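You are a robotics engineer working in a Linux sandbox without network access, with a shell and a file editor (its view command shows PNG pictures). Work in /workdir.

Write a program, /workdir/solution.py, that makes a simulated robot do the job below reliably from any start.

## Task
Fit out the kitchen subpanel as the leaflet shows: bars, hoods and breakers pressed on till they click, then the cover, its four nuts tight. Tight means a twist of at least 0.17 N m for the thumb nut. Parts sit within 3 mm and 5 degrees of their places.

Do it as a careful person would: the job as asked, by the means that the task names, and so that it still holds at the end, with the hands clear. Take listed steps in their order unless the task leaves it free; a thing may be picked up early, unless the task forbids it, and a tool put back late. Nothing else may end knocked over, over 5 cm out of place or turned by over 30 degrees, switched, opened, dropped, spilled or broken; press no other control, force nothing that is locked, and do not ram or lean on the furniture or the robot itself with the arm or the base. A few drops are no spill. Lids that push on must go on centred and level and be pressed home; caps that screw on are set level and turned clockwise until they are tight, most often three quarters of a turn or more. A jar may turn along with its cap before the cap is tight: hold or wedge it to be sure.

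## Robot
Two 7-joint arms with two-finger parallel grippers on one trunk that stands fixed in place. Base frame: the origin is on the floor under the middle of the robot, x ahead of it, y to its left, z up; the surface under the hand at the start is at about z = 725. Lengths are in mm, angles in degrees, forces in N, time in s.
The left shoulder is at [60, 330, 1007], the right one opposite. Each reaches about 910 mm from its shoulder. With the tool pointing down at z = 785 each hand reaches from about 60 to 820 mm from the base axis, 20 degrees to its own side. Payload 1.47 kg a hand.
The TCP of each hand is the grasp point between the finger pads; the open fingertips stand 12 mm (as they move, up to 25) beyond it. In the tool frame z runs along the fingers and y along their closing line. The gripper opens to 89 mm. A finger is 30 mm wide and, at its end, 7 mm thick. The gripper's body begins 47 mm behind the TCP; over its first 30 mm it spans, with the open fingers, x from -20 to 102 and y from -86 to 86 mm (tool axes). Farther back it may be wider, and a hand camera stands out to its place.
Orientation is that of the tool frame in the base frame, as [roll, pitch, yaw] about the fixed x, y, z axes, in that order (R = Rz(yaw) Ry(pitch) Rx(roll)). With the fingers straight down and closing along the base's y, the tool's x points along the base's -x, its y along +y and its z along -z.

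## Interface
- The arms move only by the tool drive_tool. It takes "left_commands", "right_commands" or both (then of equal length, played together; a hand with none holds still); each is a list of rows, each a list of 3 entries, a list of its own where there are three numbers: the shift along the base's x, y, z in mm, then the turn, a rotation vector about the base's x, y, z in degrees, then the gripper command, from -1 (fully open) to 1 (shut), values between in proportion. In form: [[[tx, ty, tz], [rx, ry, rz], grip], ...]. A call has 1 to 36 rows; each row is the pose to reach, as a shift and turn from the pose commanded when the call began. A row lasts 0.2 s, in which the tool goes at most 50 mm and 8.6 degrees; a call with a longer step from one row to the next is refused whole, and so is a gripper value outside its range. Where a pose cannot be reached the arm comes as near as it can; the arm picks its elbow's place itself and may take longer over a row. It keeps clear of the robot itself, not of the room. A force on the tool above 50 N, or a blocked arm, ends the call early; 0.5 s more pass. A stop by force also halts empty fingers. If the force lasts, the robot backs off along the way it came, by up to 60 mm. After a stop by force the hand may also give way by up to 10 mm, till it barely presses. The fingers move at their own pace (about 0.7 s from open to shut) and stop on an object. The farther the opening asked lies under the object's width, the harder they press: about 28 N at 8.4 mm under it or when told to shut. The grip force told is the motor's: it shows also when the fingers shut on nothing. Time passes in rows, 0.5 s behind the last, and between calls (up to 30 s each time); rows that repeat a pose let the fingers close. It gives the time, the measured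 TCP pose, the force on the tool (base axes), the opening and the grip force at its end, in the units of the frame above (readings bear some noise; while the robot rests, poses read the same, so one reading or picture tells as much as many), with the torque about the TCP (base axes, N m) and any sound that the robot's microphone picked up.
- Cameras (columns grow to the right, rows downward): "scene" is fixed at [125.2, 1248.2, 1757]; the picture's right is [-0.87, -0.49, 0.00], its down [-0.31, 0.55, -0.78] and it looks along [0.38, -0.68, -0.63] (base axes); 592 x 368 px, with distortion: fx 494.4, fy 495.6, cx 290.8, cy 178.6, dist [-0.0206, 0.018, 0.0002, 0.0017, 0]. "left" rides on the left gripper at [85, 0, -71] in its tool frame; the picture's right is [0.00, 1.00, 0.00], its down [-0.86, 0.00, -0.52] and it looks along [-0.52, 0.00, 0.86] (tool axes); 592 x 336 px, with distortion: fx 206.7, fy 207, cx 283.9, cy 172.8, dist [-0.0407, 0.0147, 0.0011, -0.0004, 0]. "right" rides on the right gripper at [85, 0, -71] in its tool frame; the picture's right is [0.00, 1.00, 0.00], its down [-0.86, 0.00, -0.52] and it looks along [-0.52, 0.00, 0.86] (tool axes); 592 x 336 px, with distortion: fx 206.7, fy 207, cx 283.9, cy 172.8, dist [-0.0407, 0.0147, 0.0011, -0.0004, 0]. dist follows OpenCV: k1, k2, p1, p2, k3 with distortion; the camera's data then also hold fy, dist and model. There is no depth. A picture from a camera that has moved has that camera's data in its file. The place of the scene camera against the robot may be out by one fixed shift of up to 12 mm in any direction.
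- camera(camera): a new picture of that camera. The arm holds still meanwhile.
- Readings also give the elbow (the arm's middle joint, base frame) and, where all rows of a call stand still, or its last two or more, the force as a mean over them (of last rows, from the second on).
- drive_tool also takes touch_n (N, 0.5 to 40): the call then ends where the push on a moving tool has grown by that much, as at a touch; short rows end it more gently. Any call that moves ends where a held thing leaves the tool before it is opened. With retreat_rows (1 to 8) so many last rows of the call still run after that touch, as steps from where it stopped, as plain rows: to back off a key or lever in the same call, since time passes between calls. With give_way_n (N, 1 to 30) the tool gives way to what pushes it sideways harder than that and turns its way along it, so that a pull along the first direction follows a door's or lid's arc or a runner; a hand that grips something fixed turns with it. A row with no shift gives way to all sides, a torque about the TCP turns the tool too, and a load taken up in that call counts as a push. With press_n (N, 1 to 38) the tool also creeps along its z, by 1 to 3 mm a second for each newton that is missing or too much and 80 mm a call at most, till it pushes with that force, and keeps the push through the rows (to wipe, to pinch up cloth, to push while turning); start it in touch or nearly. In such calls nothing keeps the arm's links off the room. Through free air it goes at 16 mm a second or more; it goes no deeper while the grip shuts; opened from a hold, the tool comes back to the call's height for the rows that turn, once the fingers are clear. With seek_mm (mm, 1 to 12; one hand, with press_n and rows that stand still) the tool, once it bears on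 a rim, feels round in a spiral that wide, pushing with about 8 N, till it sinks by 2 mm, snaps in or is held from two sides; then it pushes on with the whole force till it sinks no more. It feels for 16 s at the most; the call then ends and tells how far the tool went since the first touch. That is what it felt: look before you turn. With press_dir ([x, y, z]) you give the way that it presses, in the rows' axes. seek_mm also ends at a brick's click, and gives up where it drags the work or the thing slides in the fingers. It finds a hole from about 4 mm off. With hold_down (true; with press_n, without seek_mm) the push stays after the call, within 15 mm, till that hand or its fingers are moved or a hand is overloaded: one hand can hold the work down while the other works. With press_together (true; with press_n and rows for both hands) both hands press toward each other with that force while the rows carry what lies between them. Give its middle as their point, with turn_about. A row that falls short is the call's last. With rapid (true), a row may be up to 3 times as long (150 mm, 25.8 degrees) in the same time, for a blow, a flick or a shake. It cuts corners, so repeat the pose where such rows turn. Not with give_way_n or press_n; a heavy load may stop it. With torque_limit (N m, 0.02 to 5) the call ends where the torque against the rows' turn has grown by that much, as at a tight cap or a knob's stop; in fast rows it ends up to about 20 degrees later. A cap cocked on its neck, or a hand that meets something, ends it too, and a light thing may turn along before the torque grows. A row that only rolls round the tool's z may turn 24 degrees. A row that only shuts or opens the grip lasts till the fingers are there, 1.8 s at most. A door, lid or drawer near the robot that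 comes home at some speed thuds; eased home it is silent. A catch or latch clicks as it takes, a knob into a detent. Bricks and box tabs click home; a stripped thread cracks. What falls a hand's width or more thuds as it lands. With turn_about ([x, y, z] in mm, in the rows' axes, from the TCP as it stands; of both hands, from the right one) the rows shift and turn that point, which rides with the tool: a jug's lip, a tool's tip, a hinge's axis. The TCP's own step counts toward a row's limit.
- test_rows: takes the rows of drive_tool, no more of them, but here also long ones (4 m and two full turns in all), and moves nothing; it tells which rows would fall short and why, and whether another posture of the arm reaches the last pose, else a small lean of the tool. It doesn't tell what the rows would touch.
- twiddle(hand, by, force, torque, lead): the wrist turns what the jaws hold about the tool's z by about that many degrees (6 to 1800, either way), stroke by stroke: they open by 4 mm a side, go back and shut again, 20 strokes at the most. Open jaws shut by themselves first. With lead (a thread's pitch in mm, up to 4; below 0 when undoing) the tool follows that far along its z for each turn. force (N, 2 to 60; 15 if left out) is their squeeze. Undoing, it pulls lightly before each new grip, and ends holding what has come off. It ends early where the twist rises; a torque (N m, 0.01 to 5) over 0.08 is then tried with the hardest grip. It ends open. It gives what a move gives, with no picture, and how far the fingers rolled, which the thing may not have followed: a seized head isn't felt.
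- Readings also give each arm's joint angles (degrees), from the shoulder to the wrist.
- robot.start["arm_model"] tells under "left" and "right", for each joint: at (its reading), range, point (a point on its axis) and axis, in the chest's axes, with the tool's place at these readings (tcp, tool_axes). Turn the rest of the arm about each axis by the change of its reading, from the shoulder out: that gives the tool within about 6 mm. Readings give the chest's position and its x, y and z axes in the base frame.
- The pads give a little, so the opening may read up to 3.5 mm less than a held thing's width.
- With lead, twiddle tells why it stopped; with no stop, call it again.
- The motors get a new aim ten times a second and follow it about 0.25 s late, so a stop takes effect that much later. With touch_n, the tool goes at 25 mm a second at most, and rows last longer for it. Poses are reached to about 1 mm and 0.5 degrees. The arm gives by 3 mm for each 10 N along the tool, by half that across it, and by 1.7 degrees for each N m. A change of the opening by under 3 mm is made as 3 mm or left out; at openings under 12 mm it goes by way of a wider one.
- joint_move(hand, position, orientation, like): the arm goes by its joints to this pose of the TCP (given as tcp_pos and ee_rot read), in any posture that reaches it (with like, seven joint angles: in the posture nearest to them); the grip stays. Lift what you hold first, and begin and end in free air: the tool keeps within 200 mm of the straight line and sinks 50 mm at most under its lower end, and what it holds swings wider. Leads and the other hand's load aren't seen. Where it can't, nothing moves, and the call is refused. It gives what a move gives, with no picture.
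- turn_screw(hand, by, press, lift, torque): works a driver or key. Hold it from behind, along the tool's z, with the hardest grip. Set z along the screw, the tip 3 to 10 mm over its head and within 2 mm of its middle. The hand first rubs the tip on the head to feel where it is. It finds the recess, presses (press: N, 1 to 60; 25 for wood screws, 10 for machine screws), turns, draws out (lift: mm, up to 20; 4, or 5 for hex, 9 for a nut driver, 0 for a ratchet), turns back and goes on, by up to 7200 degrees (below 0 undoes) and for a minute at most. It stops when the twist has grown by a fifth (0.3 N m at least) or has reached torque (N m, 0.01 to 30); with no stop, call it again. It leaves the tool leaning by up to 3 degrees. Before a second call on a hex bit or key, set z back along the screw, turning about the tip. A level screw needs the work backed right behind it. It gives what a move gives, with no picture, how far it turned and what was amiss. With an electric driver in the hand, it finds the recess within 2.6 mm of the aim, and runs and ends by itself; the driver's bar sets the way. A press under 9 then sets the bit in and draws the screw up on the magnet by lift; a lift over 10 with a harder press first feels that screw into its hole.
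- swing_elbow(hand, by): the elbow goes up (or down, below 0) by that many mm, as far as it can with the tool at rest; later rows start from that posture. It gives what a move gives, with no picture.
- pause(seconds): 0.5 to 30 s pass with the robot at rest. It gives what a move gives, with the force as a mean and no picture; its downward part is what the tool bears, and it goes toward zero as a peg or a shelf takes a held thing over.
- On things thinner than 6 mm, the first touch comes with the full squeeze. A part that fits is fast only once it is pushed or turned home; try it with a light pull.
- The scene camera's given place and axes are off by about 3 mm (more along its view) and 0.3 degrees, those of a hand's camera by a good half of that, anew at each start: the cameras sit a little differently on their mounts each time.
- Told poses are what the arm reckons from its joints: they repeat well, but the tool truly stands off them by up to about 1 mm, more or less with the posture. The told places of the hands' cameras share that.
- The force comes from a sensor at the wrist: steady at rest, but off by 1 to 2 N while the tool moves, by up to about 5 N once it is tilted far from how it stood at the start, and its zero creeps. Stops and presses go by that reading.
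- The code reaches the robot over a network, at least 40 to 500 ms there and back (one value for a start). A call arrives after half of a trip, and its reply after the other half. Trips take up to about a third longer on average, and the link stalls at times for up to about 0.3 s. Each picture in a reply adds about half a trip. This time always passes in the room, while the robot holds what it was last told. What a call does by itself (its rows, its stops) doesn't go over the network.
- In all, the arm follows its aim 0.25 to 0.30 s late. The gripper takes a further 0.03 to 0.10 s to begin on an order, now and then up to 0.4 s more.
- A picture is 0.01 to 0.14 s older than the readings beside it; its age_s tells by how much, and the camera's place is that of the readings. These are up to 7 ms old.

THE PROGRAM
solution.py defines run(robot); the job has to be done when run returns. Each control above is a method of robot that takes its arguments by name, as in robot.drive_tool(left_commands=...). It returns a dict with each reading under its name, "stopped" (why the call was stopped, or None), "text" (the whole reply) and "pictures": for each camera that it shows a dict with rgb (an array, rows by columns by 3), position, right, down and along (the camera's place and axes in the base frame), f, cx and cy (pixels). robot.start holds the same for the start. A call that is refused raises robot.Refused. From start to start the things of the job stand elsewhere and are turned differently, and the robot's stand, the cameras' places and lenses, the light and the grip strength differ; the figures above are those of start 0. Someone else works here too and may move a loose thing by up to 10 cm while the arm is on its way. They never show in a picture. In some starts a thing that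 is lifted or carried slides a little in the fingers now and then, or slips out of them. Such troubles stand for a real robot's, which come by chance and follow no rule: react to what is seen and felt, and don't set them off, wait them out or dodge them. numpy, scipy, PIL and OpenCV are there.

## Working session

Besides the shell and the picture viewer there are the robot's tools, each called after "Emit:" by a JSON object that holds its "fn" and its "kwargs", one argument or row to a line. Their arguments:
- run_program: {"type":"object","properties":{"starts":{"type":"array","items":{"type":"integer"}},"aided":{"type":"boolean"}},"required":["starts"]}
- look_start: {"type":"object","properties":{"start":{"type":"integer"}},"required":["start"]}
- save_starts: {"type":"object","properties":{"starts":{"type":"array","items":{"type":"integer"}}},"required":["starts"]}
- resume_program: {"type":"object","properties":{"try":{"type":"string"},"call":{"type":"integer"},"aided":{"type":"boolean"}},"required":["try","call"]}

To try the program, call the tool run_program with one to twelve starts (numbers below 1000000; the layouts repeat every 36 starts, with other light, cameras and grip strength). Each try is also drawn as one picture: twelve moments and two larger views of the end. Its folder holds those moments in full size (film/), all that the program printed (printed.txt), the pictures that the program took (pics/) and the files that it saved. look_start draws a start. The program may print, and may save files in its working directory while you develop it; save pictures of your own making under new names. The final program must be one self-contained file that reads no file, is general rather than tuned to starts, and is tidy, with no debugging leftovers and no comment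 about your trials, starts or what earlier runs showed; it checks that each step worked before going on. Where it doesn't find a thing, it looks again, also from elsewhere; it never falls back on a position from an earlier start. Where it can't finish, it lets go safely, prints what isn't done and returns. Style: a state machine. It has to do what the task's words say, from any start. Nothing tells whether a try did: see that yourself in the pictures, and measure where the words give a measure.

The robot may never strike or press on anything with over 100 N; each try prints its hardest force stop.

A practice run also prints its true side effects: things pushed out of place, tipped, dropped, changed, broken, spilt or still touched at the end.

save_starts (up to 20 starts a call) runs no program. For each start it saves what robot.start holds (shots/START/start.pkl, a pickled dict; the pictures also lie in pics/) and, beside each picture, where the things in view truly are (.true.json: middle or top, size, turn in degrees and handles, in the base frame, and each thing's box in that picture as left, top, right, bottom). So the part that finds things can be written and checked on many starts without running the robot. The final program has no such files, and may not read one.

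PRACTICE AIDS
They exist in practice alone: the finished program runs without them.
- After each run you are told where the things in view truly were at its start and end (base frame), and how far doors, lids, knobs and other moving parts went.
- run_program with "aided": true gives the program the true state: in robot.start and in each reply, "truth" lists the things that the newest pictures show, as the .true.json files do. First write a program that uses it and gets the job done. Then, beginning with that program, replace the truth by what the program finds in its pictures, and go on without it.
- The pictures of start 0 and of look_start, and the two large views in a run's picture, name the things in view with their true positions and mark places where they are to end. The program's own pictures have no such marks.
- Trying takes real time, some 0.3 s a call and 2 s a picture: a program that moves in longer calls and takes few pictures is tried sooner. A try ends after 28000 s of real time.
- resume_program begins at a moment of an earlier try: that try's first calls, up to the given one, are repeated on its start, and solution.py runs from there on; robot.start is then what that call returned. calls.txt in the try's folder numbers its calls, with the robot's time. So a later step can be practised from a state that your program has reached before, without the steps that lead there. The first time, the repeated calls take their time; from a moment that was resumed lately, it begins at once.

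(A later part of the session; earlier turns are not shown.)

```bash
cd /workdir && cat src/p4.py
```

```text
# ---------------------------------------------------------------- the hands

CARRY_HEIGHT = BENCH + 96
PLAY = 12


class Setback(Exception):
    """A step did not work: the hands withdraw and the bench is surveyed anew."""


def upright_tool(at, camera_side=0.0, lean=0.0):
    """The tool pointing down with its camera toward a heading, and leaning toward the camera."""
    return shift(at) @ spin(camera_side) @ frame((180, 0, 0)) @ frame((0, lean, 0))


def subdivided(poses, step=40.0, turn=7.5):
    """Poses along a path, after its first, that are no farther apart than a step and a turn."""
    poses = np.asarray(poses)
    turns = turn_of(poses[1:] @ inverse(poses[:-1]))
    shifts = np.diff(poses[:, :3, 3], axis=0)
    lengths = np.maximum(norm(shifts, axis=1) / step, norm(turns, axis=1) / turn) + 1e-6
    marks = np.append(0, lengths.cumsum())
    along = np.interp(np.linspace(0, marks[-1], int(marks[-1]) + 2)[1:], marks, np.arange(len(marks)))
    index = np.minimum(along.astype(int), len(turns) - 1)
    part = (along - index)[:, None]
    result = frame(turns[index] * part) @ poses[index]
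    result[:, :3, 3] = poses[index, :3, 3] + shifts[index] * part
    return result


class Hand:
    """One arm with its gripper and camera. Both hands share the robot's latest readings."""

    def __init__(self, robot, name, readings):
        self.robot, self.name, self.readings = robot, name, readings
        self.side = 1 if name == "left" else -1
        self.shoulder = np.add(readings["chest position"], (60, self.side * 330, 0))
        self.home = upright_tool((400, 40 + self.side * 540, 940))
        self.other = self.load = self.grasp = self.wood = None
        self.command, self.clicks, self.offset = -1.0, 0, np.zeros(3)

    def reading(self, name):
        return np.array(self.readings[f"{self.name}_{name}"], float)

    @property
    def pose(self):
        pose = shift(self.reading("tcp_pos"))
        pose[:3, :3] = Rotation.from_euler("xyz", self.reading("ee_rot"), degrees=True).as_matrix()
        return pose

    @property
    def body(self):
        """The boxes of the hand and its load, in the tool frame."""
        load = self.load.shape.boxes.at(inverse(self.grasp.pose)) if self.load else Boxes()
        return gripper(self.reading("opening")) + load

    def call(self, control, **arguments):
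        reply = getattr(self.robot, control)(**arguments)
        self.readings.update(reply)
        heard = str(reply.get("heard"))
        self.clicks += heard.count("snap") + heard.count("click") - heard.count("pop")
        if self.load:
            self.load.pose = self.pose @ inverse(self.grasp.pose)
        return reply

    def hold(self, thing, grasp):
        self.load, self.grasp = thing, grasp
        thing.pose = self.pose @ inverse(grasp.pose)

    def holds(self, width):
        return -4.5 < self.reading("opening") - width < 3

    # The arm is reckoned as lying in the plane of its shoulder and the tool's axis.

    def outward(self, at, axis):
        line = at - self.shoulder
        return line - (line * axis).sum(-1, keepdims=True) * axis

    def roll(self, tools):
        outward = self.outward(tools[..., :3, 3], tools[..., :3, 2])
        return -heading(np.einsum("...i,...ij->...j", outward, tools[..., :3, :3]))

    def strain(self, tools):
        """How awkward the tool's poses are for the arm; infinite out of reach."""
        at, axis = tools[..., :3, 3], tools[..., :3, 2]
        across, along = norm(self.outward(at, axis), axis=-1), ((at - self.shoulder) * axis).sum(-1)
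        wrist, roll, tilt = np.hypot(across - 76, along - 247), np.abs(self.roll(tools)), tilt_of(tools)
        strain = 3 * ramp(wrist, 590, 636) ** 2 + 3 * ramp(wrist, 360, 260) ** 2 + 3 * ramp(across, 330, 170)
        strain += roll / 200 + 3 * ramp(roll + tilt / 2, 110, 165) + (tilt / 30) ** 2
        fine = (wrist < 636) & (wrist > 260) & (across > 170) & (roll + tilt / 2 < 165) & (tilt < 62)
        return np.where(fine, strain, np.inf)

    def between(self, start, goal):
        """Poses from one to the other, along which the wrist stays within its range."""
        part = np.linspace(0, 1, 25)[:, None]
        at, axis = ((1 - part) * start[:3, k] + part * goal[:3, k] for k in (3, 2))
        first = self.roll(start)
        if abs(first) > 140 and np.allclose(start, self.pose):
            wrist = -self.side * self.reading("joint angles")[6]
            first = wrist + wrap(first - wrist)
        axis = unit(axis)
        return from_axes(unit(self.outward(at, axis)), axis, at) @ spin(np.linspace(first, self.roll(goal), 25))

    def route(self, start, goal, obstacles):
        """A path that rises over the things on the bench and keeps off the obstacles, as a list of legs."""
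        body, middle = self.body, (start[:3, 3] + goal[:3, 3]) / 2
        needed = min(15, body.gap([start, goal], obstacles).min() - 1)
        for detour in (None, (500, middle[1], middle[2]), (470, self.side * 330, 900)):
            stops = [start, goal]
            if detour is not None:
                stops[1:1] = [self.moved(start, detour), self.moved(goal, detour)]
            path = np.concatenate([self.between(first, second) for first, second in zip(stops, stops[1:])])
            path = raised(path, np.maximum(CARRY_HEIGHT - body.lowest(path), 0))
            if body.gap(path, obstacles).min() > needed:
                legs = [[start, path[0]], path, [path[-1], goal]]
                return [leg for leg in legs if not np.allclose(leg[0], leg[-1], atol=1e-3) or leg is path]
        raise Setback(f"no free way for the {self.name} hand")

    def moved(self, tool, at):
        """The tool at another place, with the same roll and lean."""
        return from_axes(unit(self.outward(np.array(at), tool[:3, 2])), tool[:3, 2], at) @ spin(self.roll(tool))

    def rows(self, start, poses):
        rows, last = [], np.zeros(3)
        for pose, turn in zip(poses, turn_of(poses @ inverse(start))):
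            last = min(turn, turn - 360 * unit(turn), key=lambda vector: norm(vector - last))
            rows.append([(pose[:3, 3] - start[:3, 3]).tolist(), last.tolist(), self.command])
        return {f"{self.name}_commands": rows}

    def can_reach(self, *goals):
        """Whether the robot says that the tool can go to these poses, one after the other."""
        stops = [self.pose, *goals]
        path = np.concatenate([self.between(first, second)[3::3] for first, second in zip(stops, stops[1:])])
        return f"{self.name} hand would fall short" not in self.robot.test_rows(**self.rows(stops[0], path))

    def drive(self, poses, **options):
        """Follows the poses; tells why it was stopped, if it was."""
        start = self.pose
        for first in range(0, len(poses), 36):
            stopped = self.call("drive_tool", **self.rows(start, poses[first:first + 36]), **options)["stopped"]
            if stopped:
                return stopped
            start = poses[first:first + 36][-1]
        return None

    def follow(self, legs, step=40.0):
        """Moves through free air, with a rest at each corner and a short last step, on which the arm lands precisely."""
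        goal = legs[-1][-1]
        poses = np.concatenate([[self.pose]] + [np.concatenate([subdivided(leg, step), leg[-1:]]) for leg in legs])[:-1]
        stopped = self.drive(np.concatenate([poses[1:-1], subdivided(poses[-2:], 6, 1.5)[-2:]]))
        if stopped:
            raise Setback(stopped)
        self.check_arrival(goal, 15)

    def check_arrival(self, goal, slack):
        if norm(self.pose[:3, 3] - goal[:3, 3]) > slack or norm(turn_of(self.pose @ inverse(goal))) > 5:
            raise Setback(f"the {self.name} hand fell short")

    def unwind(self):
        """Takes the hand home by the arm's joints, into the plainest posture."""
        at = self.home[:3, 3]
        like = [-self.side * heading(at - self.shoulder), -15, 0, 130, 0, 60, -self.side * float(self.roll(self.home))]
        angles = Rotation.from_matrix(self.home[:3, :3]).as_euler("xyz", degrees=True)
        self.call("joint_move", hand=self.name, position=at.tolist(), orientation=angles.tolist(), like=like)

    def move(self, goal):
        self.follow([[self.pose, goal]], 25.0)

    def feel(self, *path, force=4.0):
        """Moves slowly along the path, up to a touch; tells whether there was one."""
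        touched = bool(self.drive(subdivided([self.pose, *path], 4.8), touch_n=force))
        if not touched:
            self.check_arrival(path[-1], 5)
        return touched

    def stay(self, rows=1, **options):
        return self.drive(np.tile(self.pose, (rows, 1, 1)), **options)

    def aim_fingers(self, opening):
        """Sets the opening that the fingers take on during the next move."""
        self.command = float(np.clip(1 - 2 * opening / FULLY_OPEN, -1, 1))

    def set_fingers(self, opening):
        self.aim_fingers(opening)
        self.stay()

    def let_go(self, play=PLAY):
        width, self.load = self.grasp.width, None
        self.set_fingers(width + play)

    def bear(self, force, rows=5, **options):
        """Presses straight down with a force, giving way sideways."""
        return self.stay(rows, press_n=force, press_dir=[0, 0, -1], **(options or {"give_way_n": 1}))

    def press(self, force, clicks):
        """Presses down until there have been that many clicks or up to the force, and eases off again."""
        for target in (12, 22, 30, 38):
            if self.clicks < clicks:
                self.bear(min(force, target))
        for _ in range(5):
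            push = self.reading("contact_force")[2]
            if self.clicks >= clicks or push > force - 3:
                break
            self.drive(np.tile(raised(self.pose, -0.2 * (force - push) - 0.6), (2, 1, 1)))
        self.ease()

    def ease(self):
        """Lets a push on the work die away, slowly enough to give way sideways."""
        for target in np.arange(min(self.reading("contact_force")[2] - 9, 38), 3, -9):
            self.bear(float(target), 2)
        self.bear(1.5, 4)

    def picture(self):
        return self.call("camera", camera=self.name)["pictures"][self.name]

    def view(self, picture, tool, hands):
        distance = (np.abs((inverse(hands.poses) @ np.append(picture["position"], 1))[:, :3]) - hands.halves).max(1)
        hands = Boxes(hands.poses[distance > 12], hands.halves[distance > 12])
        return View(picture, tool[:3, :3] @ self.offset, hands, self.wood)

    def shoot(self):
        """A picture, with the tool's pose and the boxes of both hands at that moment."""
        picture = self.picture()
        return picture, self.pose, sum((gripper(hand.reading("opening")).at(hand.pose) for hand in (self, self.other)), Boxes())

    def look(self):
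        return self.view(*self.shoot())
```

```bash
cd /workdir && cat src/p5.py
```

```text
# ---------------------------------------------------------------- planning

EASY_REACH = 697
DROP = 11.5


@dataclass
class Plan:
    """A hand takes a thing by a grasp and brings it to a goal, perhaps by way of the other hand."""
    cost: float
    thing: Thing
    hand: Hand
    pose: np.ndarray
    grasp: Grasp
    goal: np.ndarray
    seat: tuple = None
    site: np.ndarray = None
    second: Grasp = None

    def tool_poses(self):
        """The poses that each hand has to reach."""
        if self.site is None:
            return {self.hand: [self.pose @ self.grasp.pose, self.goal @ self.grasp.pose]}
        taking = self.site @ self.second.pose
        return {self.hand: [self.pose @ self.grasp.pose, self.site @ self.grasp.pose],
                self.hand.other: [backed(taking, 130), taking, self.goal @ self.second.pose]}


def grasps_of(thing):
    """The ways to hold a thing. A stray part is pinched from above as it lies, if need be with less play."""
    shape, grasps = thing.shape, []
    if not thing.astray or shape is COVER:
        return shape.grasps
    leans = frame(grid(steps(30, 15), steps(45, 15), [0]))
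    tools = inverse(thing.pose) @ (upright_tool(thing.middle, np.arange(0, 360, 15))[:, None] @ leans).reshape(-1, 4, 4)
    x, y, z = np.moveaxis((shape.skin[0] - shape.middle) @ tools[:, :3, :3], -1, 0)
    _, across, along = np.moveaxis(shape.skin[1] @ tools[:, :3, :3], -1, 0)
    faces = [ramp(side * across, 0.5, 1) * ramp(np.abs(along), 0.6, 0.1) for side in (-1, 1)]
    for offset, depth in itertools.product(steps(shape.radius + 5, 7), (6, 10, 15, 22)):
        strip = np.abs(x - offset) < 14
        tip = np.where(strip, z, 1e3).min(1) + depth
        pinched = strip & (z < tip[:, None])
        low, high = np.where(pinched, y, 1e3).min(1), np.where(pinched, y, -1e3).max(1)
        area = shape.step ** 2 * np.minimum(*[(pinched * face * (np.abs(y - end[:, None]) < 5)).sum(1)
                                              for face, end in zip(faces, (low, high))])
        for k in np.flatnonzero((area > 25) & (high - low < FULLY_OPEN - 8)):
            width, middle = 2 * np.ceil((high - low)[k] / 2), (low + high)[k] / 2
            pose = tools[k] @ shift((offset, middle, tip[k] - fingertip(width)))
            cost = 300 / area[k] + np.hypot(offset, middle) / 15 + 30 / depth
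            grasps += [Grasp(pose, width, cost), Grasp(pose, width - PLAY / 2, cost + 5)]
    return grasps


class Planner:
    """Finds the easiest way to get a part to its seat, or else nearer to that.

    graze: by how much the hand may brush other things; lane: where nothing is to be put down.
    """

    SITES = frame(grid([-15, 0, 15], [-20, 0], [-30, 0, 30])[:, None], grid([520], [-220, -110, 0, 110], [870])).reshape(-1, 4, 4)

    def __init__(self, job, graze=0.0):
        self.job, self.hands, self.panel, self.graze = job, job.hands, job.panel, graze
        self.lane = Boxes()

    def obstacles(self, thing):
        return boxes_of(other for other in self.job.things if other is not thing)

    def crowding(self, tools, widths, obstacles):
        """A cost for the nearness of the open hand to the obstacles; infinite where it would hit them or the bench."""
        cost = np.full(len(tools), np.inf)
        for width in np.unique(widths):
            body = gripper(width, width + PLAY)
            index = np.flatnonzero((widths == width) & (body.lowest(tools) > BENCH + 2))
            gap = body.gap(tools[index], obstacles, 15, -self.graze) + self.graze
            cost[index] = np.where(gap > 1, 16 / (np.abs(gap) + 2) - 0.9, np.inf)
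        return cost

    def ratings(self, places, grasps, obstacles, lift=0.0):
        """Cost of holding a thing, as an array over the hands, its places and the grasps."""
        tools = places[:, None] @ np.array([grasp.pose for grasp in grasps])
        widths = np.broadcast_to([grasp.width for grasp in grasps], tools.shape[:2])
        cost = np.array([hand.strain(tools) for hand in self.hands]) + [grasp.cost for grasp in grasps]
        open_ones = np.isfinite(cost).any(0)
        near = self.crowding(tools[open_ones], widths[open_ones], obstacles)
        if lift:
            near = np.minimum(near, 8 + self.crowding(raised(tools[open_ones], lift), widths[open_ones], obstacles))
        cost[:, open_ones] += near
        for hand, tool in self.job.failures:
            alike = (norm(tools[..., :3, 3] - tool[:3, 3], axis=-1) < 15) & ((tools * tool)[..., :3, :3].sum((-1, -2)) > 2.9)
            cost[self.hands.index(hand)] += 4 * alike
        return cost

    def picks(self, thing):
        """The best pick of a thing by each hand and grasp: its cost, and the thing's pose among its like turns."""
        places = thing.pose @ thing.shape.turns[:1 if thing.astray else None]
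        cost = self.ratings(places, grasps_of(thing), self.obstacles(thing))
        return cost.min(1), places[cost.argmin(1)]

    def fittings(self, shape, seat):
        """The same for holding a part in its seat."""
        places = self.panel.pose @ shift(seat) @ shape.turns
        fits = np.array([grasp.fits for grasp in shape.grasps])
        grasps = [grasp for grasp in shape.grasps if grasp.fits]
        cost = np.full((2, len(places), len(fits)), np.inf)
        cost[..., fits] = self.ratings(places, grasps, boxes_of([self.panel, self.job.leaflet]), DROP * bool(shape.push))
        cost[..., fits] += [tilt_of(grasp.pose) / 10 for grasp in grasps]
        return cost.min(1), places[cost.argmin(1)]

    def first_in_reach(self, plans):
        for plan in sorted(plans, key=lambda plan: plan.cost)[:10]:
            short = [(hand, tools) for hand, tools in plan.tool_poses().items() if not hand.can_reach(*tools)]
            if not short:
                return plan
        return None

    def next_move(self, steps_left):
        """A plan that gets a stray back onto the bench, the enclosure into reach, or a part toward its seat."""
        strays = [thing for thing in self.job.loose if thing.astray]
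        later = [seat for step in steps_left for _, seat in step]
        seats = later if steps_left[0][0][0] is COVER else [seat for _, seat in steps_left[0]]
        self.lane, plan = self.swept(self.pull(later, later)[0]), None
        if strays:
            return self.set_aside(strays, self.hands) or self.drag(strays)
        if self.shortfall(seats, np.zeros((1, 3)))[0] > 8:
            move, in_the_way = self.pull(seats, later)
            self.lane += self.swept(move)
            if move.any():
                plan = self.set_aside(in_the_way, self.hands) or self.wall_grip(move)
        for shape, seat in steps_left[0]:
            plan = plan or self.fit(shape, seat)
        return plan

    def fit(self, shape, seat):
        """A plan that fits one of the parts of this shape, or that prepares for it."""
        fit_cost, goals = self.fittings(shape, seat)
        things = [thing for thing in self.job.loose if thing.shape is shape and thing.pose is not None]
        picks, plans = {thing: self.picks(thing) for thing in things}, []
        for thing, (cost, poses) in picks.items():
            total = cost + fit_cost
            for h, k in cheapest(total, 5):
                plans.append(Plan(total[h, k], thing, self.hands[h], poses[h, k], shape.grasps[k], goals[h, k], seat))
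        if 30 < shape.radius < 100 and min([plan.cost for plan in plans], default=np.inf) > fit_cost.min() + 8:
            for thing in sorted(things, key=lambda thing: picks[thing][0].min())[:2]:
                plans += self.hand_overs(thing, *picks[thing], fit_cost, goals, seat)
        takers = [hand for hand, cost in zip(self.hands, fit_cost.min(1)) if cost < fit_cost.min() + 4]
        return self.first_in_reach(plans) or self.set_aside(things, takers, True) or self.make_room(things, takers)

    def hand_overs(self, thing, pick_cost, poses, fit_cost, goals, seat):
        grasps, plans = thing.shape.grasps, []
        for h, giver in enumerate(self.hands):
            firsts = np.array([k for k, in cheapest(pick_cost[h], 80)], int)
            for j, in cheapest(fit_cost[1 - h], 24):
                second = grasps[j]
                for k, gap in list(zip(*self.compatible(grasps, firsts, second)))[:12]:
                    sites = self.sites(thing.shape, giver, grasps[k], second)
                    cost = giver.strain(sites @ grasps[k].pose) + giver.other.strain(sites @ second.pose)
                    cost += 2 * (self.panel.shape.bounds.at(self.panel.pose).hide(1e4 * Z, sites[:, :3, 3] * (X + Y) + BENCH * Z))
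                    total = pick_cost[h, k] + fit_cost[1 - h, j] + cost.min() / 2 + 20 / gap
                    if np.isfinite(total):
                        plans.append(Plan(total, thing, giver, poses[h, k], grasps[k], goals[1 - h, j], seat,
                                          sites[cost.argmin()], second))
        return plans

    @staticmethod
    def compatible(grasps, firsts, second):
        """Those of the first grasps that leave room for the second hand to come and the first to go, with their gaps."""
        taker = gripper(second.width, second.width + PLAY).at(second.pose)
        poses, gaps = np.array([grasp.pose for grasp in grasps]), np.full(len(grasps), np.inf)
        widths = np.array([grasp.width for grasp in grasps])
        for coming, going in ((0, 0), (30, 0), (0, 30)):
            for width in np.unique(widths[firsts]):
                index = firsts[widths[firsts] == width]
                tools = shift(coming * second.pose[:3, 2]) @ backed(poses[index], going)
                gaps[index] = np.minimum(gaps[index], gripper(width, width + PLAY).gap(tools, taker, 12))
            firsts = firsts[gaps[firsts] > 4]
        return firsts, gaps[firsts]

    def sites(self, shape, giver, first, second):
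        """Poses of a part between the hands, with the two tools in a V."""
        own, other = first.pose[:3, 2], second.pose[:3, 2]
        up, left = -unit(own + other + 1e-3), unit(other - own + 1e-3) * giver.side
        return self.SITES @ inverse(from_axes(unit(np.cross(left, up)), up, shape.middle))

    def free_spots(self, thing):
        """Places on the bench with room for the thing, and a cost for each."""
        low, high = self.job.area
        radius = norm(np.sort(thing.shape.bounds.halves[0])[1:])
        spots = grid(*[np.arange(low[k] + radius + 10, high[k] - radius, 20) for k in (0, 1)], [BENCH + 5])
        post = Boxes(np.eye(4), (0, 0, 60))
        room = post.gap(shift(spots), self.obstacles(thing) + self.lane, radius + 60) - radius
        spots = spots[(room > 10) & ~self.job.taken(spots, radius)] * (X + Y)
        return spots, 60 / (post.gap(shift(spots + BENCH * Z), self.obstacles(thing), radius + 60) - radius + 1) - 1

    def set_aside(self, things, takers, improve=False, held_by=None):
        """A plan that puts one of the things down elsewhere, as well placed as can be for a hand that fits it."""
        plans = []
        for thing in things:
            shape, obstacles = thing.shape, self.obstacles(thing)
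            spots, spot_cost = self.free_spots(thing)
            spot_cost += norm(spots - thing.middle * (X + Y), axis=1) / 300
            places = shift(spots)[:, None, None] @ spin(np.arange(0, 360, 30))[:, None] @ thing.rests
            cost = self.prospect(shape, places, takers)
            if improve:
                cost[cost > self.prospect(shape, thing.pose, takers) - 0.5] = np.inf
            cost += spot_cost[:, None, None]
            grasps = [held_by.grasp] if held_by else grasps_of(thing)
            if not grasps:
                continue
            ends = thing.rests @ np.array([grasp.pose for grasp in grasps])[:, None]
            lowest = np.array([gripper(grasp.width, grasp.width + PLAY).lowest(end) for grasp, end in zip(grasps, ends)])
            falls = np.maximum(BENCH + 2.5 - lowest, 0)
            fall_cost = np.where((falls < 16) & (tilt_of(ends) < 62), falls, np.inf)
            if held_by:
                picks = [(0, held_by, thing.pose, 0)]
            else:
                outlook = (cost.min((0, 1), initial=np.inf) + fall_cost + (tilt_of(ends) / 30) ** 2).min(1)
                pick_cost, poses = self.picks(thing)
                picks = [(pick_cost[h, k], self.hands[h], poses[h, k], k) for h, k in cheapest(pick_cost + outlook, 40)]
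            for first, hand, pose, k in picks:
                grasp, usable = grasps[k], np.isfinite(fall_cost[k])
                goals = raised(places[:, :, usable], falls[k, usable]).reshape(-1, 4, 4)
                total = (cost + fall_cost[k])[:, :, usable].ravel() + hand.strain(goals @ grasp.pose) + first
                best = np.array(cheapest(total, 12), int).ravel()
                total = total[best] + self.crowding(goals[best] @ grasp.pose, np.full(len(best), grasp.width), obstacles)
                plans += [Plan(total[j], thing, hand, pose, grasp, goals[best[j]]) for j, in cheapest(total, 5 if held_by else 1)]
        return self.first_in_reach(plans)

    def prospect(self, shape, poses, takers):
        """A rough cost of fitting a part that lies in these poses: lying down, it goes by the other hand."""
        middles, upright = poses[..., :2, :3] @ shape.middle + poses[..., :2, 3], poses[..., 2, 2]
        passed = (upright < 0.9) & (shape.radius > 30)
        distance = np.min([np.where(passed, norm(middles - hand.other.shoulder[:2], axis=-1),
                                    norm(middles - hand.shoulder[:2], axis=-1)) for hand in takers], 0)
        height = poses[..., 2, :3] @ shape.middle + poses[..., 2, 3] - BENCH
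        return np.maximum(distance - 600, 0) / 12 + (1 - upright) * (3 if shape.radius > 30 else 20) + height / 15

    def drag(self, things):
        """A plan that drags one of the larger things under the shut fingertips, toward where it can be taken."""
        legs = np.array([0, 5, 10, 15, 20, 35, 55, 80, 105])
        ends = np.tile(grid(np.union1d(-legs, legs), np.union1d(-legs, legs), [0]), (2, 1))
        corners = ends * np.repeat([X, Y], len(ends) // 2, 0)
        paths = np.r_[np.linspace(0 * ends, corners, 6), np.linspace(corners, ends, 6)] @ self.panel.pose[:3, :3].T
        lengths, leans, plans = np.abs(ends).sum(1), frame(grid(steps(15, 15), steps(15, 15), [0])), []
        for thing in filter(lambda thing: 30 < thing.shape.radius < 100, things):
            obstacles, middles = self.obstacles(thing), (thing.middle + paths[-1])[:, :2]
            gaps = thing.shape.boxes.gap(shift(paths + 3 * Z) @ thing.pose, obstacles, 1).reshape(paths.shape[:2])
            free = (gaps > gaps[0] - 1.5).all(0) & corners.any(1) & ((middles > self.job.area[0]) & (middles < self.job.area[1])).all(1)
            ways = np.array(cheapest(np.where(free, lengths, np.inf), 160), int).ravel()
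            takings = grasps_of(thing)
            takings = takings[::2 * (len(takings) // 8000) + 1]
            outlook = [self.ratings(shift([end]) @ thing.pose, takings, obstacles).min() for end in paths[-1, ways]]
            outlook += lengths[ways] / 30 + 4 * (corners != ends).any(1)[ways]
            places, outlook = shift(paths[5, ways[np.argsort(outlook)[:12]]]) @ thing.pose, np.sort(outlook)[:12]
            top = np.append(thing.middle[:2], boxes_of([thing]).corners()[..., 2].max())
            grasps = [Grasp(inverse(thing.pose) @ backed(tool @ shift(off * X), fingertip(0)), 0.0, abs(off) / 4)
                      for turn in range(0, 360, 15) for tool in upright_tool(top, turn) @ leans for off in (0, -9, 9)]
            cost = self.ratings(np.concatenate([[thing.pose], (thing.pose + places) / 2, places]), grasps, obstacles)
            cost = cost[:, :1] + np.maximum(*np.split(cost[:, 1:], 2, 1)) + outlook[:, None]
            plans += [Plan(cost[h, j, k], thing, self.hands[h], thing.pose, grasps[k], places[j]) for h, j, k in cheapest(cost, 5)]
        return self.first_in_reach(plans)

    def make_room(self, things, takers):
        """A plan that gets things out of a place where they can't be taken as needed, or that clears it."""
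        neighbours = [other for other in self.job.loose if other not in things and other.pose is not None
                      and other.shape.radius < 100 and other.shape.boxes.gap(other.pose, boxes_of(things), 60)[0] < 50]
        self.lane += boxes_of(things).grown(50)
        return self.set_aside(things, takers) or self.drag(things) or self.set_aside(neighbours, self.hands)

    def shortfall(self, seats, moves):
        """How far the worst of the seats is out of easy reach after each move of the enclosure."""
        points = apply(self.panel.pose, seats)[:, :2] + moves[:, None, :2]
        return np.min([norm(points - hand.shoulder[:2], axis=2) for hand in self.hands], 0).max(1) - EASY_REACH

    def swept(self, move):
        return sum((ENCLOSURE.bounds.at(shift(move * part) @ self.panel.pose) for part in (0.15, 0.4, 0.7, 1)), Boxes())

    def pull(self, seats, later):
        """The best move of the enclosure that brings the seats into reach, and the things in its way."""
        moves = grid(np.arange(-170, 1, 10), steps(80, 10), [0])
        corners = ENCLOSURE.bounds.at(self.panel.pose).corners()[0, :, :2] + moves[:, None, :2]
        moves = moves[(corners.min(1) > self.job.area[0] - 10).all(1) & (corners.max(1) < self.job.area[1] + 10).all(1)]
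        cost = norm(moves, axis=1) + 20 * np.maximum(self.shortfall(seats, moves), 0)
        rest = self.shortfall(later, moves)
        cost += np.where(rest > 0, 30 + rest, 0)
        others, blocks = [thing for thing in self.job.things if thing is not self.panel and thing.pose is not None], []
        for thing in others:
            poses = shift(moves * np.linspace(0, 1, 6)[:, None, None]) @ self.panel.pose
            gaps = ENCLOSURE.bounds.gap(poses, boxes_of([thing])).reshape(6, -1)
            blocks.append(gaps.min(0) < np.minimum(gaps[0] - 1, 6))
            cost += blocks[-1] * 50 + (gaps[-1] < 22) * 25 if thing.shape.radius < 100 else blocks[-1] * 300
        best = cost.argmin()
        return moves[best], [thing for thing, block in zip(others, blocks) if block[best] and thing.shape.radius < 100]

    def wall_grip(self, move):
        """A plan that holds the enclosure by a long wall for that move."""
        grasps = [Grasp(upright_tool((x, y, 47 + fingertip(3)), turn), 3.0, abs(x) / 30)
                  for x in steps(80, 20) for y in (-103.6, 103.6) for turn in (0, 180)]
        places = np.array([self.panel.pose, shift(move) @ self.panel.pose])
        cost = self.ratings(places, grasps, self.obstacles(self.panel)).sum(1)
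        return self.first_in_reach([Plan(cost[h, k], self.panel, self.hands[h], places[0], grasps[k], places[1])
                                    for h, k in cheapest(cost, 6)])


def cheapest(costs, count):
    """Indices of the lowest finite costs."""
    order = np.argsort(costs, axis=None)[:count]
    return list(zip(*np.unravel_index(order[np.isfinite(costs.ravel()[order])], costs.shape)))
```

```bash
cd /workdir && head -c 29000 src/p6.py
```

```text
# ---------------------------------------------------------------- the job

VIEWPOINTS = [
    {"right": [(415, -330), (665, -330), (665, -80), (415, -80)],
     "left": [(415, 660), (665, 660), (665, 420), (665, 170), (415, 170), (415, 420)]},
    {"right": [(540, -420), (740, -200), (540, -200), (540, 40)], "left": [(540, 540), (740, 300), (540, 300)]},
]
TAKEN = (3, 0.5, 0.5, 0.2, 0.3, 0.2), grid(steps(5, 1), [0], [0], [0], [0], [0])
CARRIED = (0.6, 0.5, 4, 0.2, 1.5, 0.2), grid([0], [0], np.arange(-3, 13), [0], steps(9, 1.5), [0])
THREAD = 6
SEATED = 5
TWIST = 0.28
MOST_SETBACKS = 9
MOST_PLANS = 25


class Job:
    """The state machine: each state is a method that does its step and returns the next state."""

    def __init__(self, robot):
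        self.refusal = robot.Refused
        readings = dict(robot.start)
        self.hands = [Hand(robot, name, readings) for name in HANDS]
        self.hands[0].other, self.hands[1].other = reversed(self.hands)
        self.panel, self.leaflet = Thing(ENCLOSURE), Thing(LEAFLET)
        self.loose = [Thing(shape) for step in STEPS for shape, _ in step]
        self.steps = [list(step) for step in STEPS]
        self.area = self.plan = self.lost = None
        self.failures, self.blocked = [], []
        self.setbacks = self.plans = self.clicks = 0
        self.outdated = False

    def run(self):
        state = self.survey
        while state:
            state = self.step(state)

    def step(self, state):
        try:
            return state()
        except (Setback, self.refusal) as trouble:
            print(f"Setback in {state.__name__}: {trouble}")
            self.setbacks += 1
            if state in (self.give_up, self.finish):
                return None
            return self.recover if self.setbacks <= MOST_SETBACKS else self.give_up

    @property
    def things(self):
        return [self.panel, self.leaflet, *self.loose]

    @property
    def missing(self):
        return [thing for thing in self.things if thing.pose is None]

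    @property
    def holder(self):
        return next((hand for hand in self.hands if hand.load), None)

    def taken(self, spots, radius):
        return (norm(spots[:, None, :2] - np.reshape(self.blocked, (-1, 2)), axis=2) < radius + 60).any(1)

    # ---- moving and looking

    def travel(self, hand, goal):
        obstacles = boxes_of([self.leaflet]) + hand.other.body.at(hand.other.pose)
        hand.follow(hand.route(hand.pose, goal, obstacles), 25 if hand.load else 40)
        if hand.load and not hand.holds(hand.grasp.width):
            raise Setback(f"the {hand.load.shape.name} slipped out")

    def park(self, hand):
        if norm(hand.pose[:3, 3] - hand.home[:3, 3]) > 20:
            self.travel(hand, hand.home)
            if (np.abs(hand.reading("joint angles")).take([0, 2]) > (100, 30)).any():
                hand.unwind()

    def hover(self, hand, tool):
        """Brings the hand over a pose, clear of everything on the bench."""
        self.park(hand.other)
        self.travel(hand, raised(tool, max(CARRY_HEIGHT - hand.body.lowest(tool), 0)))

    def descend(self, hand, tool):
        """Lines the hand up over a pose and lowers it; gives the height left where something was in the way."""
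        lined_up = raised(tool, max(hand.pose[2, 3] - tool[2, 3] - 3, 0))
        touched = hand.feel(lined_up, tool)
        return hand.pose[2, 3] - tool[2, 3] if touched else 0.0

    def rise(self, hand):
        height = CARRY_HEIGHT - hand.body.lowest(hand.pose)
        if height > 1:
            hand.move(raised(hand.pose, height))

    def relocate(self, thing, view):
        """Refines the pose of a thing on the bench; tells whether the view shows it about where it was."""
        others = [other for other in self.things if other is not thing]
        tries = level_moves(5, 1, steps(2, 1) * np.degrees(1.5 / thing.shape.radius))
        pose, met = align(thing.shape, thing.pose, [view], boxes_of(others, "cores"), LYING, tries=tries)
        gain, seen, _ = Matcher([view], boxes_of(others)).score(thing.shape, pose[None], [view])[:, 0]
        if met < 0.3 or gain < -0.1 * seen:
            return False
        thing.pose = thing.shape.settled(pose)
        return True

    def measure_grasp(self, hand, view, freedom):
        """Measures how the load sits in the fingers: off their middle when just taken, or slid down when carried."""
        part, tool = hand.load, hand.pose
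        blockers = boxes_of([self.panel], "cores") if freedom is TAKEN else Boxes()
        pose, met = align(part.shape, part.pose, [view], blockers, freedom[0], tool[:3, :3], freedom[1])
        if met >= 0.25:
            hand.hold(part, replace(hand.grasp, pose=inverse(pose) @ tool))
        return met >= 0.25

    def check_grasp(self, hand, view):
        if not self.measure_grasp(hand, view, CARRIED):
            raise Setback(f"the {hand.load.shape.name} doesn't sit in the fingers as it should")

    def check_panel(self, view):
        if not self.relocate(self.panel, view):
            raise Setback("the enclosure is not where it was")

    def look_over_bench(self, viewpoints):
        views = []
        for hand in self.hands[::-1]:
            self.park(hand.other)
            hand.aim_fingers(FULLY_OPEN)
            shots = []
            for x, y in viewpoints[hand.name]:
                self.travel(hand, upright_tool((x, y, 945), 0, 31))
                shots.append(hand.shoot())
            if hand.wood is None:
                hand.offset = np.median([OpenFingers.camera_offset(picture, tool) for picture, tool, _ in shots], 0)
                hand.wood = np.median([np.log(rgb[0] / rgb[2]) for rgb in (hand.view(*shot).bench + 5 for shot in shots)])
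            views += [hand.view(*shot) for shot in shots]
        return views

    def look_closely(self, place):
        """Views from six points over a place."""
        views = []
        eyes = apply(place, [(-100, -45, 0), (0, -45, 0), (100, -45, 0), (100, 45, 0), (0, 45, 0), (-100, 45, 0)])
        hand = min(self.hands, key=lambda hand: norm(eyes - hand.shoulder, axis=1).max())
        self.park(hand.other)
        hand.aim_fingers(FULLY_OPEN)
        for eye in eyes:
            outward = (eye - hand.shoulder) * (X + Y)
            at = hand.shoulder * (X + Y) + unit(outward) * np.clip(norm(outward) - 50, 340, EASY_REACH - 15) + 885 * Z
            self.travel(hand, upright_tool(at, heading(outward), 8))
            views.append(hand.look())
        return views

    # ---- states

    def survey(self):
        """Looks over the bench with both hands, and again from elsewhere while anything is missing."""
        views, last_pose = [], self.panel.pose
        for hand in self.hands:
            hand.unwind()
        for viewpoints in VIEWPOINTS:
            views += self.look_over_bench(viewpoints)
            for thing in self.things:
                thing.pose, thing.astray = None, False
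            detect([self.panel], [], views)
            if self.panel.pose is None:
                self.panel.pose = last_pose
            detect(self.things[1:], [self.panel], views)
            if not self.missing:
                break
        if self.panel.pose is None or self.leaflet.pose is None:
            raise Setback("not found: " + ", ".join(thing.shape.name for thing in self.missing))
        if self.area is None:
            corners = boxes_of([self.panel, *self.loose]).corners().reshape(-1, 3)[:, :2]
            self.area = np.array([corners.min(0), corners.max(0)])
        self.blocked, self.outdated = [], False
        return self.search if self.missing else self.choose

    def search(self):
        """Looks for a part that has fallen into the enclosure, or onto other things near where it was lost."""
        lost = self.lost or self.panel
        thing = max(self.missing, key=lambda thing: (thing.shape is lost.shape, thing.shape.radius))
        known = [other for other in self.things if other.pose is not None]
        best = 0.9 if thing.shape.colour == "grey" else 0.6
        for place in self.panel.pose, shift(lost.middle):
            backdrops = [Backdrop(view, known) for view in self.look_closely(place)]
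            merit, pose = find_stray(thing.shape, backdrops, boxes_of(known))
            if merit > best:
                best, thing.pose, thing.astray = merit, pose, True
            if best > 1:
                break
        return self.choose

    def choose(self):
        """Plans the next move: a part toward its seat, or the enclosure into reach."""
        if not self.steps:
            return self.finish
        if self.outdated:
            return self.survey
        for hand in self.hands:
            self.park(hand)
        self.plans += 1
        if self.plans > MOST_PLANS:
            return self.give_up
        self.plan = next(filter(None, (Planner(self, graze).next_move(self.steps) for graze in (0, 2, 4))), None)
        if not self.plan:
            raise Setback(f"no way to go on with the {self.steps[0][0][0].name}")
        return self.fish if self.plan.thing.astray else self.pick

    def pick(self):
        plan = self.plan
        hand, thing, width = plan.hand, plan.thing, plan.grasp.width
        thing.pose = plan.pose
        if plan.seat:
            plan.goal = inverse(self.panel.pose) @ plan.goal
        if plan.seat and thing.shape is COVER:
            hand.aim_fingers(width + PLAY)
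            self.hover(hand, self.panel.pose @ plan.goal @ plan.grasp.pose)
            self.check_panel(hand.look())
        hand.aim_fingers(width + PLAY if width else 0)
        self.hover(hand, thing.pose @ plan.grasp.pose)
        if not self.relocate(thing, hand.look()):
            raise Setback(f"the {thing.shape.name} is not where it was")
        if norm(thing.middle - apply(plan.pose, thing.shape.middle)) > 4:
            return self.choose
        tool = thing.pose @ plan.grasp.pose
        self.failures.append((hand, tool))
        if self.descend(hand, tool) > 3:
            raise Setback(f"something is in the way at the {thing.shape.name}")
        if not width:
            return self.drag
        hand.set_fingers(0)
        if not hand.holds(width):
            hand.set_fingers(width + PLAY)
            raise Setback(f"the fingers missed the {thing.shape.name}")
        self.failures.pop()
        hand.hold(thing, replace(plan.grasp, pose=plan.grasp.pose @ shift((inverse(tool) @ hand.pose)[:3, 3] * (X + Z))))
        if thing is self.panel:
            return self.pull
        self.measure_grasp(hand, hand.look(), TAKEN)
        return self.put_down if not plan.seat else self.insert if plan.site is None else self.hand_over

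    def fish(self):
        """Takes a stray part as it comes between the fingers, and lifts it gently in case it is caught."""
        plan = self.plan
        hand, thing, width = plan.hand, plan.thing, plan.grasp.width
        tool, self.outdated = thing.pose @ plan.grasp.pose, True
        self.failures.append((hand, tool))
        hand.aim_fingers(width + PLAY if width else 0)
        self.hover(hand, backed(tool, 70))
        touched = hand.feel(backed(tool, 70), tool)
        if norm(hand.pose[:3, 3] - tool[:3, 3]) > 12:
            hand.move(backed(tool, 70))
            raise Setback(f"something is in the way at the fallen {thing.shape.name}")
        if not width:
            return self.drag
        if touched:
            hand.bear(4, 3)
        hand.set_fingers(0)
        tool, opening = hand.pose, hand.reading("opening")
        hand.hold(thing, Grasp(inverse(thing.pose) @ tool, opening + 1))
        if opening < 6 or (hand.feel(raised(tool, 70), force=9) and hand.feel(backed(hand.pose, 70), force=9)):
            hand.feel(tool)
            hand.let_go(6)
            hand.move(backed(tool, 70))
            raise Setback(f"the fallen {thing.shape.name} doesn't come out")
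        return self.put_down

    def drag(self):
        plan, hand = self.plan, self.plan.hand
        if not hand.feel(raised(hand.pose, -10)):
            raise Setback(f"the fingertips missed the {plan.thing.shape.name}")
        goal = shift((plan.goal - plan.pose)[:3, 3]) @ hand.pose
        hand.drive(subdivided([hand.pose, goal], 4), press_n=5, press_dir=[0, 0, -1])
        hand.move(backed(hand.pose, 40))
        self.rise(hand)
        return self.survey

    def pull(self):
        hand = self.holder
        goal = shift((self.plan.goal - self.plan.pose)[:3, 3]) @ hand.pose
        hand.drive(subdivided([hand.pose, goal], 4.8), touch_n=30)
        hand.stay(4, give_way_n=1)
        hand.let_go()
        self.rise(hand)
        self.check_panel(hand.look())
        return self.choose

    def hand_over(self):
        plan, giver = self.plan, self.holder
        taker, part, width = giver.other, giver.load, plan.second.width
        self.travel(giver, plan.site @ giver.grasp.pose)
        self.check_grasp(giver, giver.look())
        taker.aim_fingers(width + PLAY)
        self.travel(taker, backed(part.pose @ plan.second.pose, 130))
        taker.move(backed(part.pose @ plan.second.pose, 60))
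        try:
            tries = grid(steps(3, 1), steps(3, 1), steps(3, 1), [0], [0], [0])
            pose, met = align(part.shape, part.pose, [taker.look()], Boxes(), (2, 2, 2, 0.5, 1.5, 0.5), giver.pose[:3, :3], tries)
            if met < 0.25:
                raise Setback(f"the {part.shape.name} is not seen in the other hand")
            tool = pose @ plan.second.pose
            if taker.feel(backed(tool, 52), tool):
                raise Setback("the hands touched")
            taker.set_fingers(0)
            if not taker.holds(width):
                raise Setback(f"the fingers missed the {part.shape.name}")
        except Setback:
            taker.set_fingers(width + PLAY)
            taker.move(backed(taker.pose, 70))
            raise
        giver.let_go()
        taker.hold(part, plan.second)
        self.measure_grasp(taker, taker.look(), TAKEN)
        giver.move(backed(giver.pose, 110))
        return self.insert

    def put_down(self):
        hand = self.holder
        part, goal = hand.load, self.plan.goal
        self.hover(hand, goal @ hand.grasp.pose)
        if not self.outdated:
            self.check_grasp(hand, hand.look())
        if part.astray:
            self.descend(hand, raised(goal @ hand.grasp.pose, -25))
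        elif self.descend(hand, raised(goal @ hand.grasp.pose, -8)) > 18:
            self.blocked.append(part.middle[:2])
            raise Setback(f"something lies where the {part.shape.name} was to go")
        hand.let_go()
        part.pose = part.shape.settled(part.pose)
        self.outdated |= not np.allclose(goal[2], self.plan.pose[2], atol=0.5)
        self.rise(hand)
        return self.choose

    def insert(self):
        """Lowers the held part into its seat, feeling round for it where it catches."""
        hand, goal = self.holder, self.plan.goal
        part = hand.load
        heights = np.arange(4, 90, 2)
        near = part.shape.boxes.gap(raised(goal, heights), self.panel.shape.boxes, 4) < 3.5
        entry = heights[near].max(initial=4) + 4
        crowded = gripper(hand.grasp.width).gap(goal @ hand.grasp.pose, self.panel.shape.boxes)[0] < 0.5
        end, slack = (THREAD, 3.3) if part.shape is NUT else (DROP * crowded, SEATED)

        def tool(height):
            return raised(self.panel.pose @ goal @ hand.grasp.pose, height)

        def height():
            return (inverse(self.panel.pose) @ part.pose)[2, 3] - goal[2, 3]

        def sight():
            view = hand.look()
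            self.check_grasp(hand, view)
            if part.shape is not COVER:
                self.check_panel(view)

        self.hover(hand, tool(0))
        self.clicks = hand.clicks + 1
        sight()
        if self.descend(hand, tool(entry)):
            raise Setback(f"something is in the way of the {part.shape.name}")
        for _ in range(3):
            sight()
            self.descend(hand, tool(end if crowded else end - 2.5))
            if height() > end + slack:
                hand.bear(6)
            if height() > end + slack and not crowded:
                hand.bear(10, seek_mm=4)
            if height() < end + slack:
                return self.screw if part.shape is NUT else self.lay if part.shape is COVER else self.push if crowded else self.press
            hand.move(raised(hand.pose, entry - height()))
        raise Setback(f"the {part.shape.name} doesn't go into its seat")

    def press(self):
        hand = self.holder
        hand.press(38, self.clicks)
        return self.push if hand.clicks < self.clicks else self.leave

    def push(self):
        """Presses the part home with the fingertips."""
        hand = self.holder
        part, (top, opening) = hand.load, hand.load.shape.push
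        seat = self.panel.pose @ self.plan.goal
        side = 180 * (hand.grasp.pose[0, 0] < 0)
        tool = seat @ upright_tool((0, 0, top + fingertip(opening)), side)
        hand.let_go(10)
        hand.move(raised(hand.pose, 25))
        hand.aim_fingers(opening)
        hand.move(raised(tool, 25))
        hand.feel(raised(tool, -3))
        hand.press(47, self.clicks)
        if hand.clicks < self.clicks:
            raise Setback(f"the {part.shape.name} doesn't click")
        return self.leave

    def lay(self):
        """Makes sure that the cover lies flat, with all four studs through it."""
        hand = self.holder
        hand.bear(8)
        self.check_grasp(hand, hand.look())
        hand.ease()
        holes = np.c_[STUDS, np.zeros(4)]
        if (apply(hand.load.pose, holes) - apply(self.panel.pose @ self.plan.goal, holes))[:, 2].max() > 7:
            raise Setback("the cover hangs on a stud")
        return self.leave

    def screw(self):
        """Runs the nut down its stud until the twist tells that it is tight."""
        hand, turned, stopped = self.holder, 0, None
        at = apply(self.panel.pose, self.plan.seat) + (THREAD + 3.5 + fingertip(hand.grasp.width)) * Z
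        hand.let_go()
        hand.move(upright_tool(at, heading(hand.pose[:3, 0])))
        for _ in range(4):
            if not stopped and turned < 540 * THREAD:
                reply = hand.call("twiddle", hand=hand.name, by=1800, lead=1.0, torque=TWIST)
                turned, stopped = turned + abs(reply["fingers rolled"]), reply["stopped"]
        hand.aim_fingers(hand.reading("opening"))
        if "torque" not in str(stopped) or turned < 180 * THREAD:
            raise Setback(f"the nut isn't tight after {turned:.0f} degrees: {stopped}")
        return self.leave

    def leave(self):
        plan = self.plan
        hand = plan.hand if plan.site is None else plan.hand.other
        if hand.load:
            hand.let_go()
        self.rise(hand)
        self.loose.remove(plan.thing)
        self.panel.shape = self.panel.shape.joined(plan.thing.shape, plan.seat)
        self.steps[0].remove((plan.thing.shape, plan.seat))
        self.steps = [step for step in self.steps if step]
        self.setbacks = self.plans = 0
        return self.choose

    def recover(self):
        """Withdraws the hands and puts down what they hold, so that the bench can be surveyed again."""
        self.outdated = True
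        for hand in self.hands:
            if hand.load and (hand.load is self.panel or not hand.holds(hand.grasp.width)):
                self.lost = replace(hand.load)
                hand.let_go()
            self.rise(hand)
        hand = self.holder
        if not hand:
            return self.survey
        self.park(hand.other)
        self.plan = Planner(self).set_aside([hand.load], self.hands, held_by=hand)
        if not self.plan:
            raise Setback(f"no place to put the {hand.load.shape.name} down")
        return self.put_down

    def give_up(self):
        print("Not done:", ", ".join(shape.name for step in self.steps for shape, _ in step))
        hand = self.holder
        if hand:
            hand.feel(raised(hand.pose, BENCH - 3 - hand.body.lowest(hand.pose)))
            hand.let_go()
        return self.finish

    def finish(self):
        for hand in self.hands:
            self.park(hand)
        if not self.steps:
            print("The subpanel is fitted out.")
        return None


def run(robot):
    Job(robot).run()
```

```bash
cd /workdir && tail -c +29001 src/p6.py
```

```text
(no output)
```

```bash
cd /workdir && ls -la runs/022_start48 | head -40; tail -5 runs/022_start48/calls.txt; cat runs/022_start48/printed.txt | tail -20; tail -5 runs/022_start48/log.txt; cat dev/y5.py; cat dev/build.py
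```

```text
total 7528
drwxr-xr-x  4 agent agent    4096 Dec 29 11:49 .
drwxr-xr-x 70 agent agent    4096 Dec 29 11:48 ..
-rw-r--r--  1 agent agent     451 Jan  1  1970 calls.txt
drwxr-xr-x  2 agent agent    4096 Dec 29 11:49 film
-rw-r--r--  1 agent agent 1509867 Jan  1  1970 film.png
-rw-r--r--  1 agent agent    1647 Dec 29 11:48 log.txt
drwxr-xr-x  2 agent agent    4096 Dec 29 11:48 pics
-rw-r--r--  1 agent agent       0 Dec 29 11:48 printed.txt
-rw-r--r--  1 agent agent  605041 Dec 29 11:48 s0004.pkl
-rw-r--r--  1 agent agent  605041 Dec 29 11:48 s0006.pkl
-rw-r--r--  1 agent agent  605041 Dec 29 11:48 s0008.pkl
-rw-r--r--  1 agent agent  605041 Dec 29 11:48 s0010.pkl
-rw-r--r--  1 agent agent  605040 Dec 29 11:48 s0014.pkl
-rw-r--r--  1 agent agent  605040 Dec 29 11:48 s0016.pkl
-rw-r--r--  1 agent agent  605040 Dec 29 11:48 s0018.pkl
-rw-r--r--  1 agent agent  605040 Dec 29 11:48 s0020.pkl
-rw-r--r--  1 agent agent  605040 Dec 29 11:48 s0022.pkl
-rw-r--r--  1 agent agent  605040 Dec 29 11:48 s0024.pkl
-rw-r--r--  1 agent agent  106961 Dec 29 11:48 solution.py
20 29.6 s camera
21 32.6 s drive_tool
22 32.6 s camera
23 35.1 s drive_tool
24 35.2 s camera
15 t25 l drive8  [665.1 660.9 944.6] F [0.  0.2 0.2] T [-0.03, 0.02, -0.01] o 88.8 q [-30, 27, -2, 93, 29, 35, -52] 
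17 t27 l drive8  [664.6 419.1 945.7] F [0.3 0.1 0.1] T [-0.02, 0.05, -0.01] o 88.8 q [-6, 11, -2, 118, 14, 19, -20] 
19 t30 l drive8  [665.4 170.5 944.7] F [0.3 0.1 0.3] T [-0.02, 0.06, 0.0] o 88.8 q [22, 14, -7, 114, -17, 21, 30] 
21 t33 l drive8  [415.9 170.3 944.9] F [0.  0.1 0.3] T [-0.03, 0.03, -0.01] o 88.8 q [30, -30, -2, 158, -34, 27, 55] 
23 t35 l drive8  [414.8 419.5 944.6] F [0.  0.6 0.4] T [-0.07, 0.05, -0.04] o 88.8 q [18, -47, -42, 163, -41, 29, 10] 

def experiment(job, state):
    robot = job.hands[0].robot
    job.survey(); dump((job, 'choose'), 'first.pkl'); log('FIRST', robot.n)
    rng = np.random.default_rng(int(job.panel.pose[0, 3] * 100))
    moved = []
    for thing in [t for t in job.loose if t.shape in (NUT, HOOD) and t.pose is not None]:
        try:
            for hand in job.hands: job.park(hand)
            P = Planner(job); P.lane = boxes_of([job.panel, job.leaflet]).grown(25) + Boxes.spanning([((300, 450), (-900, 900), (700, 800))])
            job.plan = P.set_aside([thing], job.hands)
            if not job.plan or job.pick() != job.put_down: continue
            hand = job.holder; at = apply(job.plan.goal, thing.shape.middle)
            out = heading(at - hand.shoulder)
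            tool = upright_tool(at + rng.uniform(35, 50) * Z, out + rng.uniform(-50, 50), rng.choice([-1, 1]) * rng.uniform(42, 55))
            if not np.isfinite(hand.strain(tool)) or hand.body.gap(tool, boxes_of(t for t in job.things if t is not thing))[0] < 5:
                tool = upright_tool(at + 40 * Z, out, 52)
            job.hover(hand, tool)
            if hand.body.gap(tool, boxes_of(t for t in job.things if t is not thing))[0] > 5: job.descend(hand, tool)
            hand.let_go(); thing.pose = job.plan.goal; job.rise(hand); moved.append(thing)
        except (Setback, job.refusal) as e:
            log('!!', e)
            for hand in job.hands:
                if hand.load: hand.let_go()
                job.rise(hand)
    log('SECOND', robot.n)
    job.survey(); dump((job, 'choose'), 'second.pkl'); log('CLOSE', robot.n)
    for thing in [t for t in job.loose if t.shape in (NUT, HOOD) and t.pose is not None]:
        try:
            hand = min(job.hands, key=lambda h: norm(thing.middle - h.shoulder)); job.park(hand.other)
            out = (thing.middle - hand.shoulder) * (X + Y); log('THING', robot.n, thing.shape.name, thing.middle.tolist())
            for side in (-90, 0, 90):
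                at = hand.shoulder * (X + Y) + unit(out) * np.clip(norm(out), 340, 660) + 835 * Z
                job.travel(hand, upright_tool(at, heading(out) + side) @ shift(20 * X)); hand.look()
        except (Setback, job.refusal) as e: log('!!', e)
    return None
import sys
src=''.join(open(f'/workdir/src/p{k}.py').read() for k in range(1,7))
a=dict(x.split('=',1) for x in sys.argv[1:])
if 'final' not in a:
    src+=open('/workdir/dev/tail.py').read()+f"RESUME = {a.get('resume')!r}\nSTOP = lambda job: {a.get('stop','()')}\n"
if 'script' in a: src+=open(a['script']).read()
open(a.get('out','/workdir/solution.py'),'w').write(src)
```

```bash
cd /workdir && cat dev/lib.py; ls dev; free -m; cat dev/alldet.sh
```

```text
import sys,glob,pickle,time
exec(''.join(open(f'/workdir/src/p{k}.py').read() for k in range(1,7))+open('/workdir/dev/tail.py').read())
class R:
    Refused=KeyError
    start={'chest position':[0,0,1007.],'left_tcp_pos':[400,580,940],'right_tcp_pos':[400,-500,940],'left_ee_rot':[180,0,0],'right_ee_rot':[180,0,0],'left_opening':50,'right_opening':50}
    def test_rows(s,**k): return {}
Job.park=lambda s,h:None
def state(run,n):
    job,name=load(sorted(glob.glob(f'/workdir/runs/{run}/j{n:04d}_*.pkl'))[0],R()); job.hands[0].readings.update(R.start); return job
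def shot(run,n):
    d=load(f'/workdir/runs/{run}/s{n:04d}.pkl',R()); h=Hand(R(),d['hand'],R.start); h.offset,h.wood=d['offset'],d['wood']; d['view']=h.view(*d['shot']); d['tool']=d['shot'][1]; return d
def gam(v): return (255*(np.clip(v.rgb,0,255)[...,::-1]/255)**.7).astype(np.uint8)
def crop(v,c,n=70,z=3,im=None):
    return cv2.resize(cv2.getRectSubPix(gam(v),(n,n),tuple(map(float,v.project(np.array(c,float))))),None,fx=z,fy=z,interpolation=cv2.INTER_CUBIC)
alldet.sh
arm32.py
base.py
build.py
col.py
e1.py
e2.py
e3.py
ed.py
errs.py
ev.sh
fing.py
fing2.py
fitdims.py
geo.py
ik.py
kin.py
lg.sh
lib.py
mont.py
nuts.py
sheet.py
sim.py
strays.py
tail.py
tdet.py
tf.py
tf2.py
tfp.py
tg.py
truth.py
ts.py
tse.py
tsv.py
x1.py
x2.py
x3.py
x4.py
x5.py
xc.py
y1.py
y2.py
y3.py
y4.py
y5.py
               total        used        free      shared  buff/cache   available
Mem:            3984         352        3612          13         245        3632
Swap:              0           0           0
rm -f /tmp/errs.txt; export OMP_NUM_THREADS=1 OPENBLAS_NUM_THREADS=1; (python3 dev/tdet.py 0 1 2 3 4 5 > /tmp/a.txt 2>&1 &  python3 dev/tdet.py 6 7 8 9 10 11 > /tmp/b.txt 2>&1; wait); cat /tmp/a.txt /tmp/b.txt | sed -E 's/\| (sin|hoo|nut|dou) [0-9.]+\/[0-9]+\/[0-9]+ ?//g'
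```

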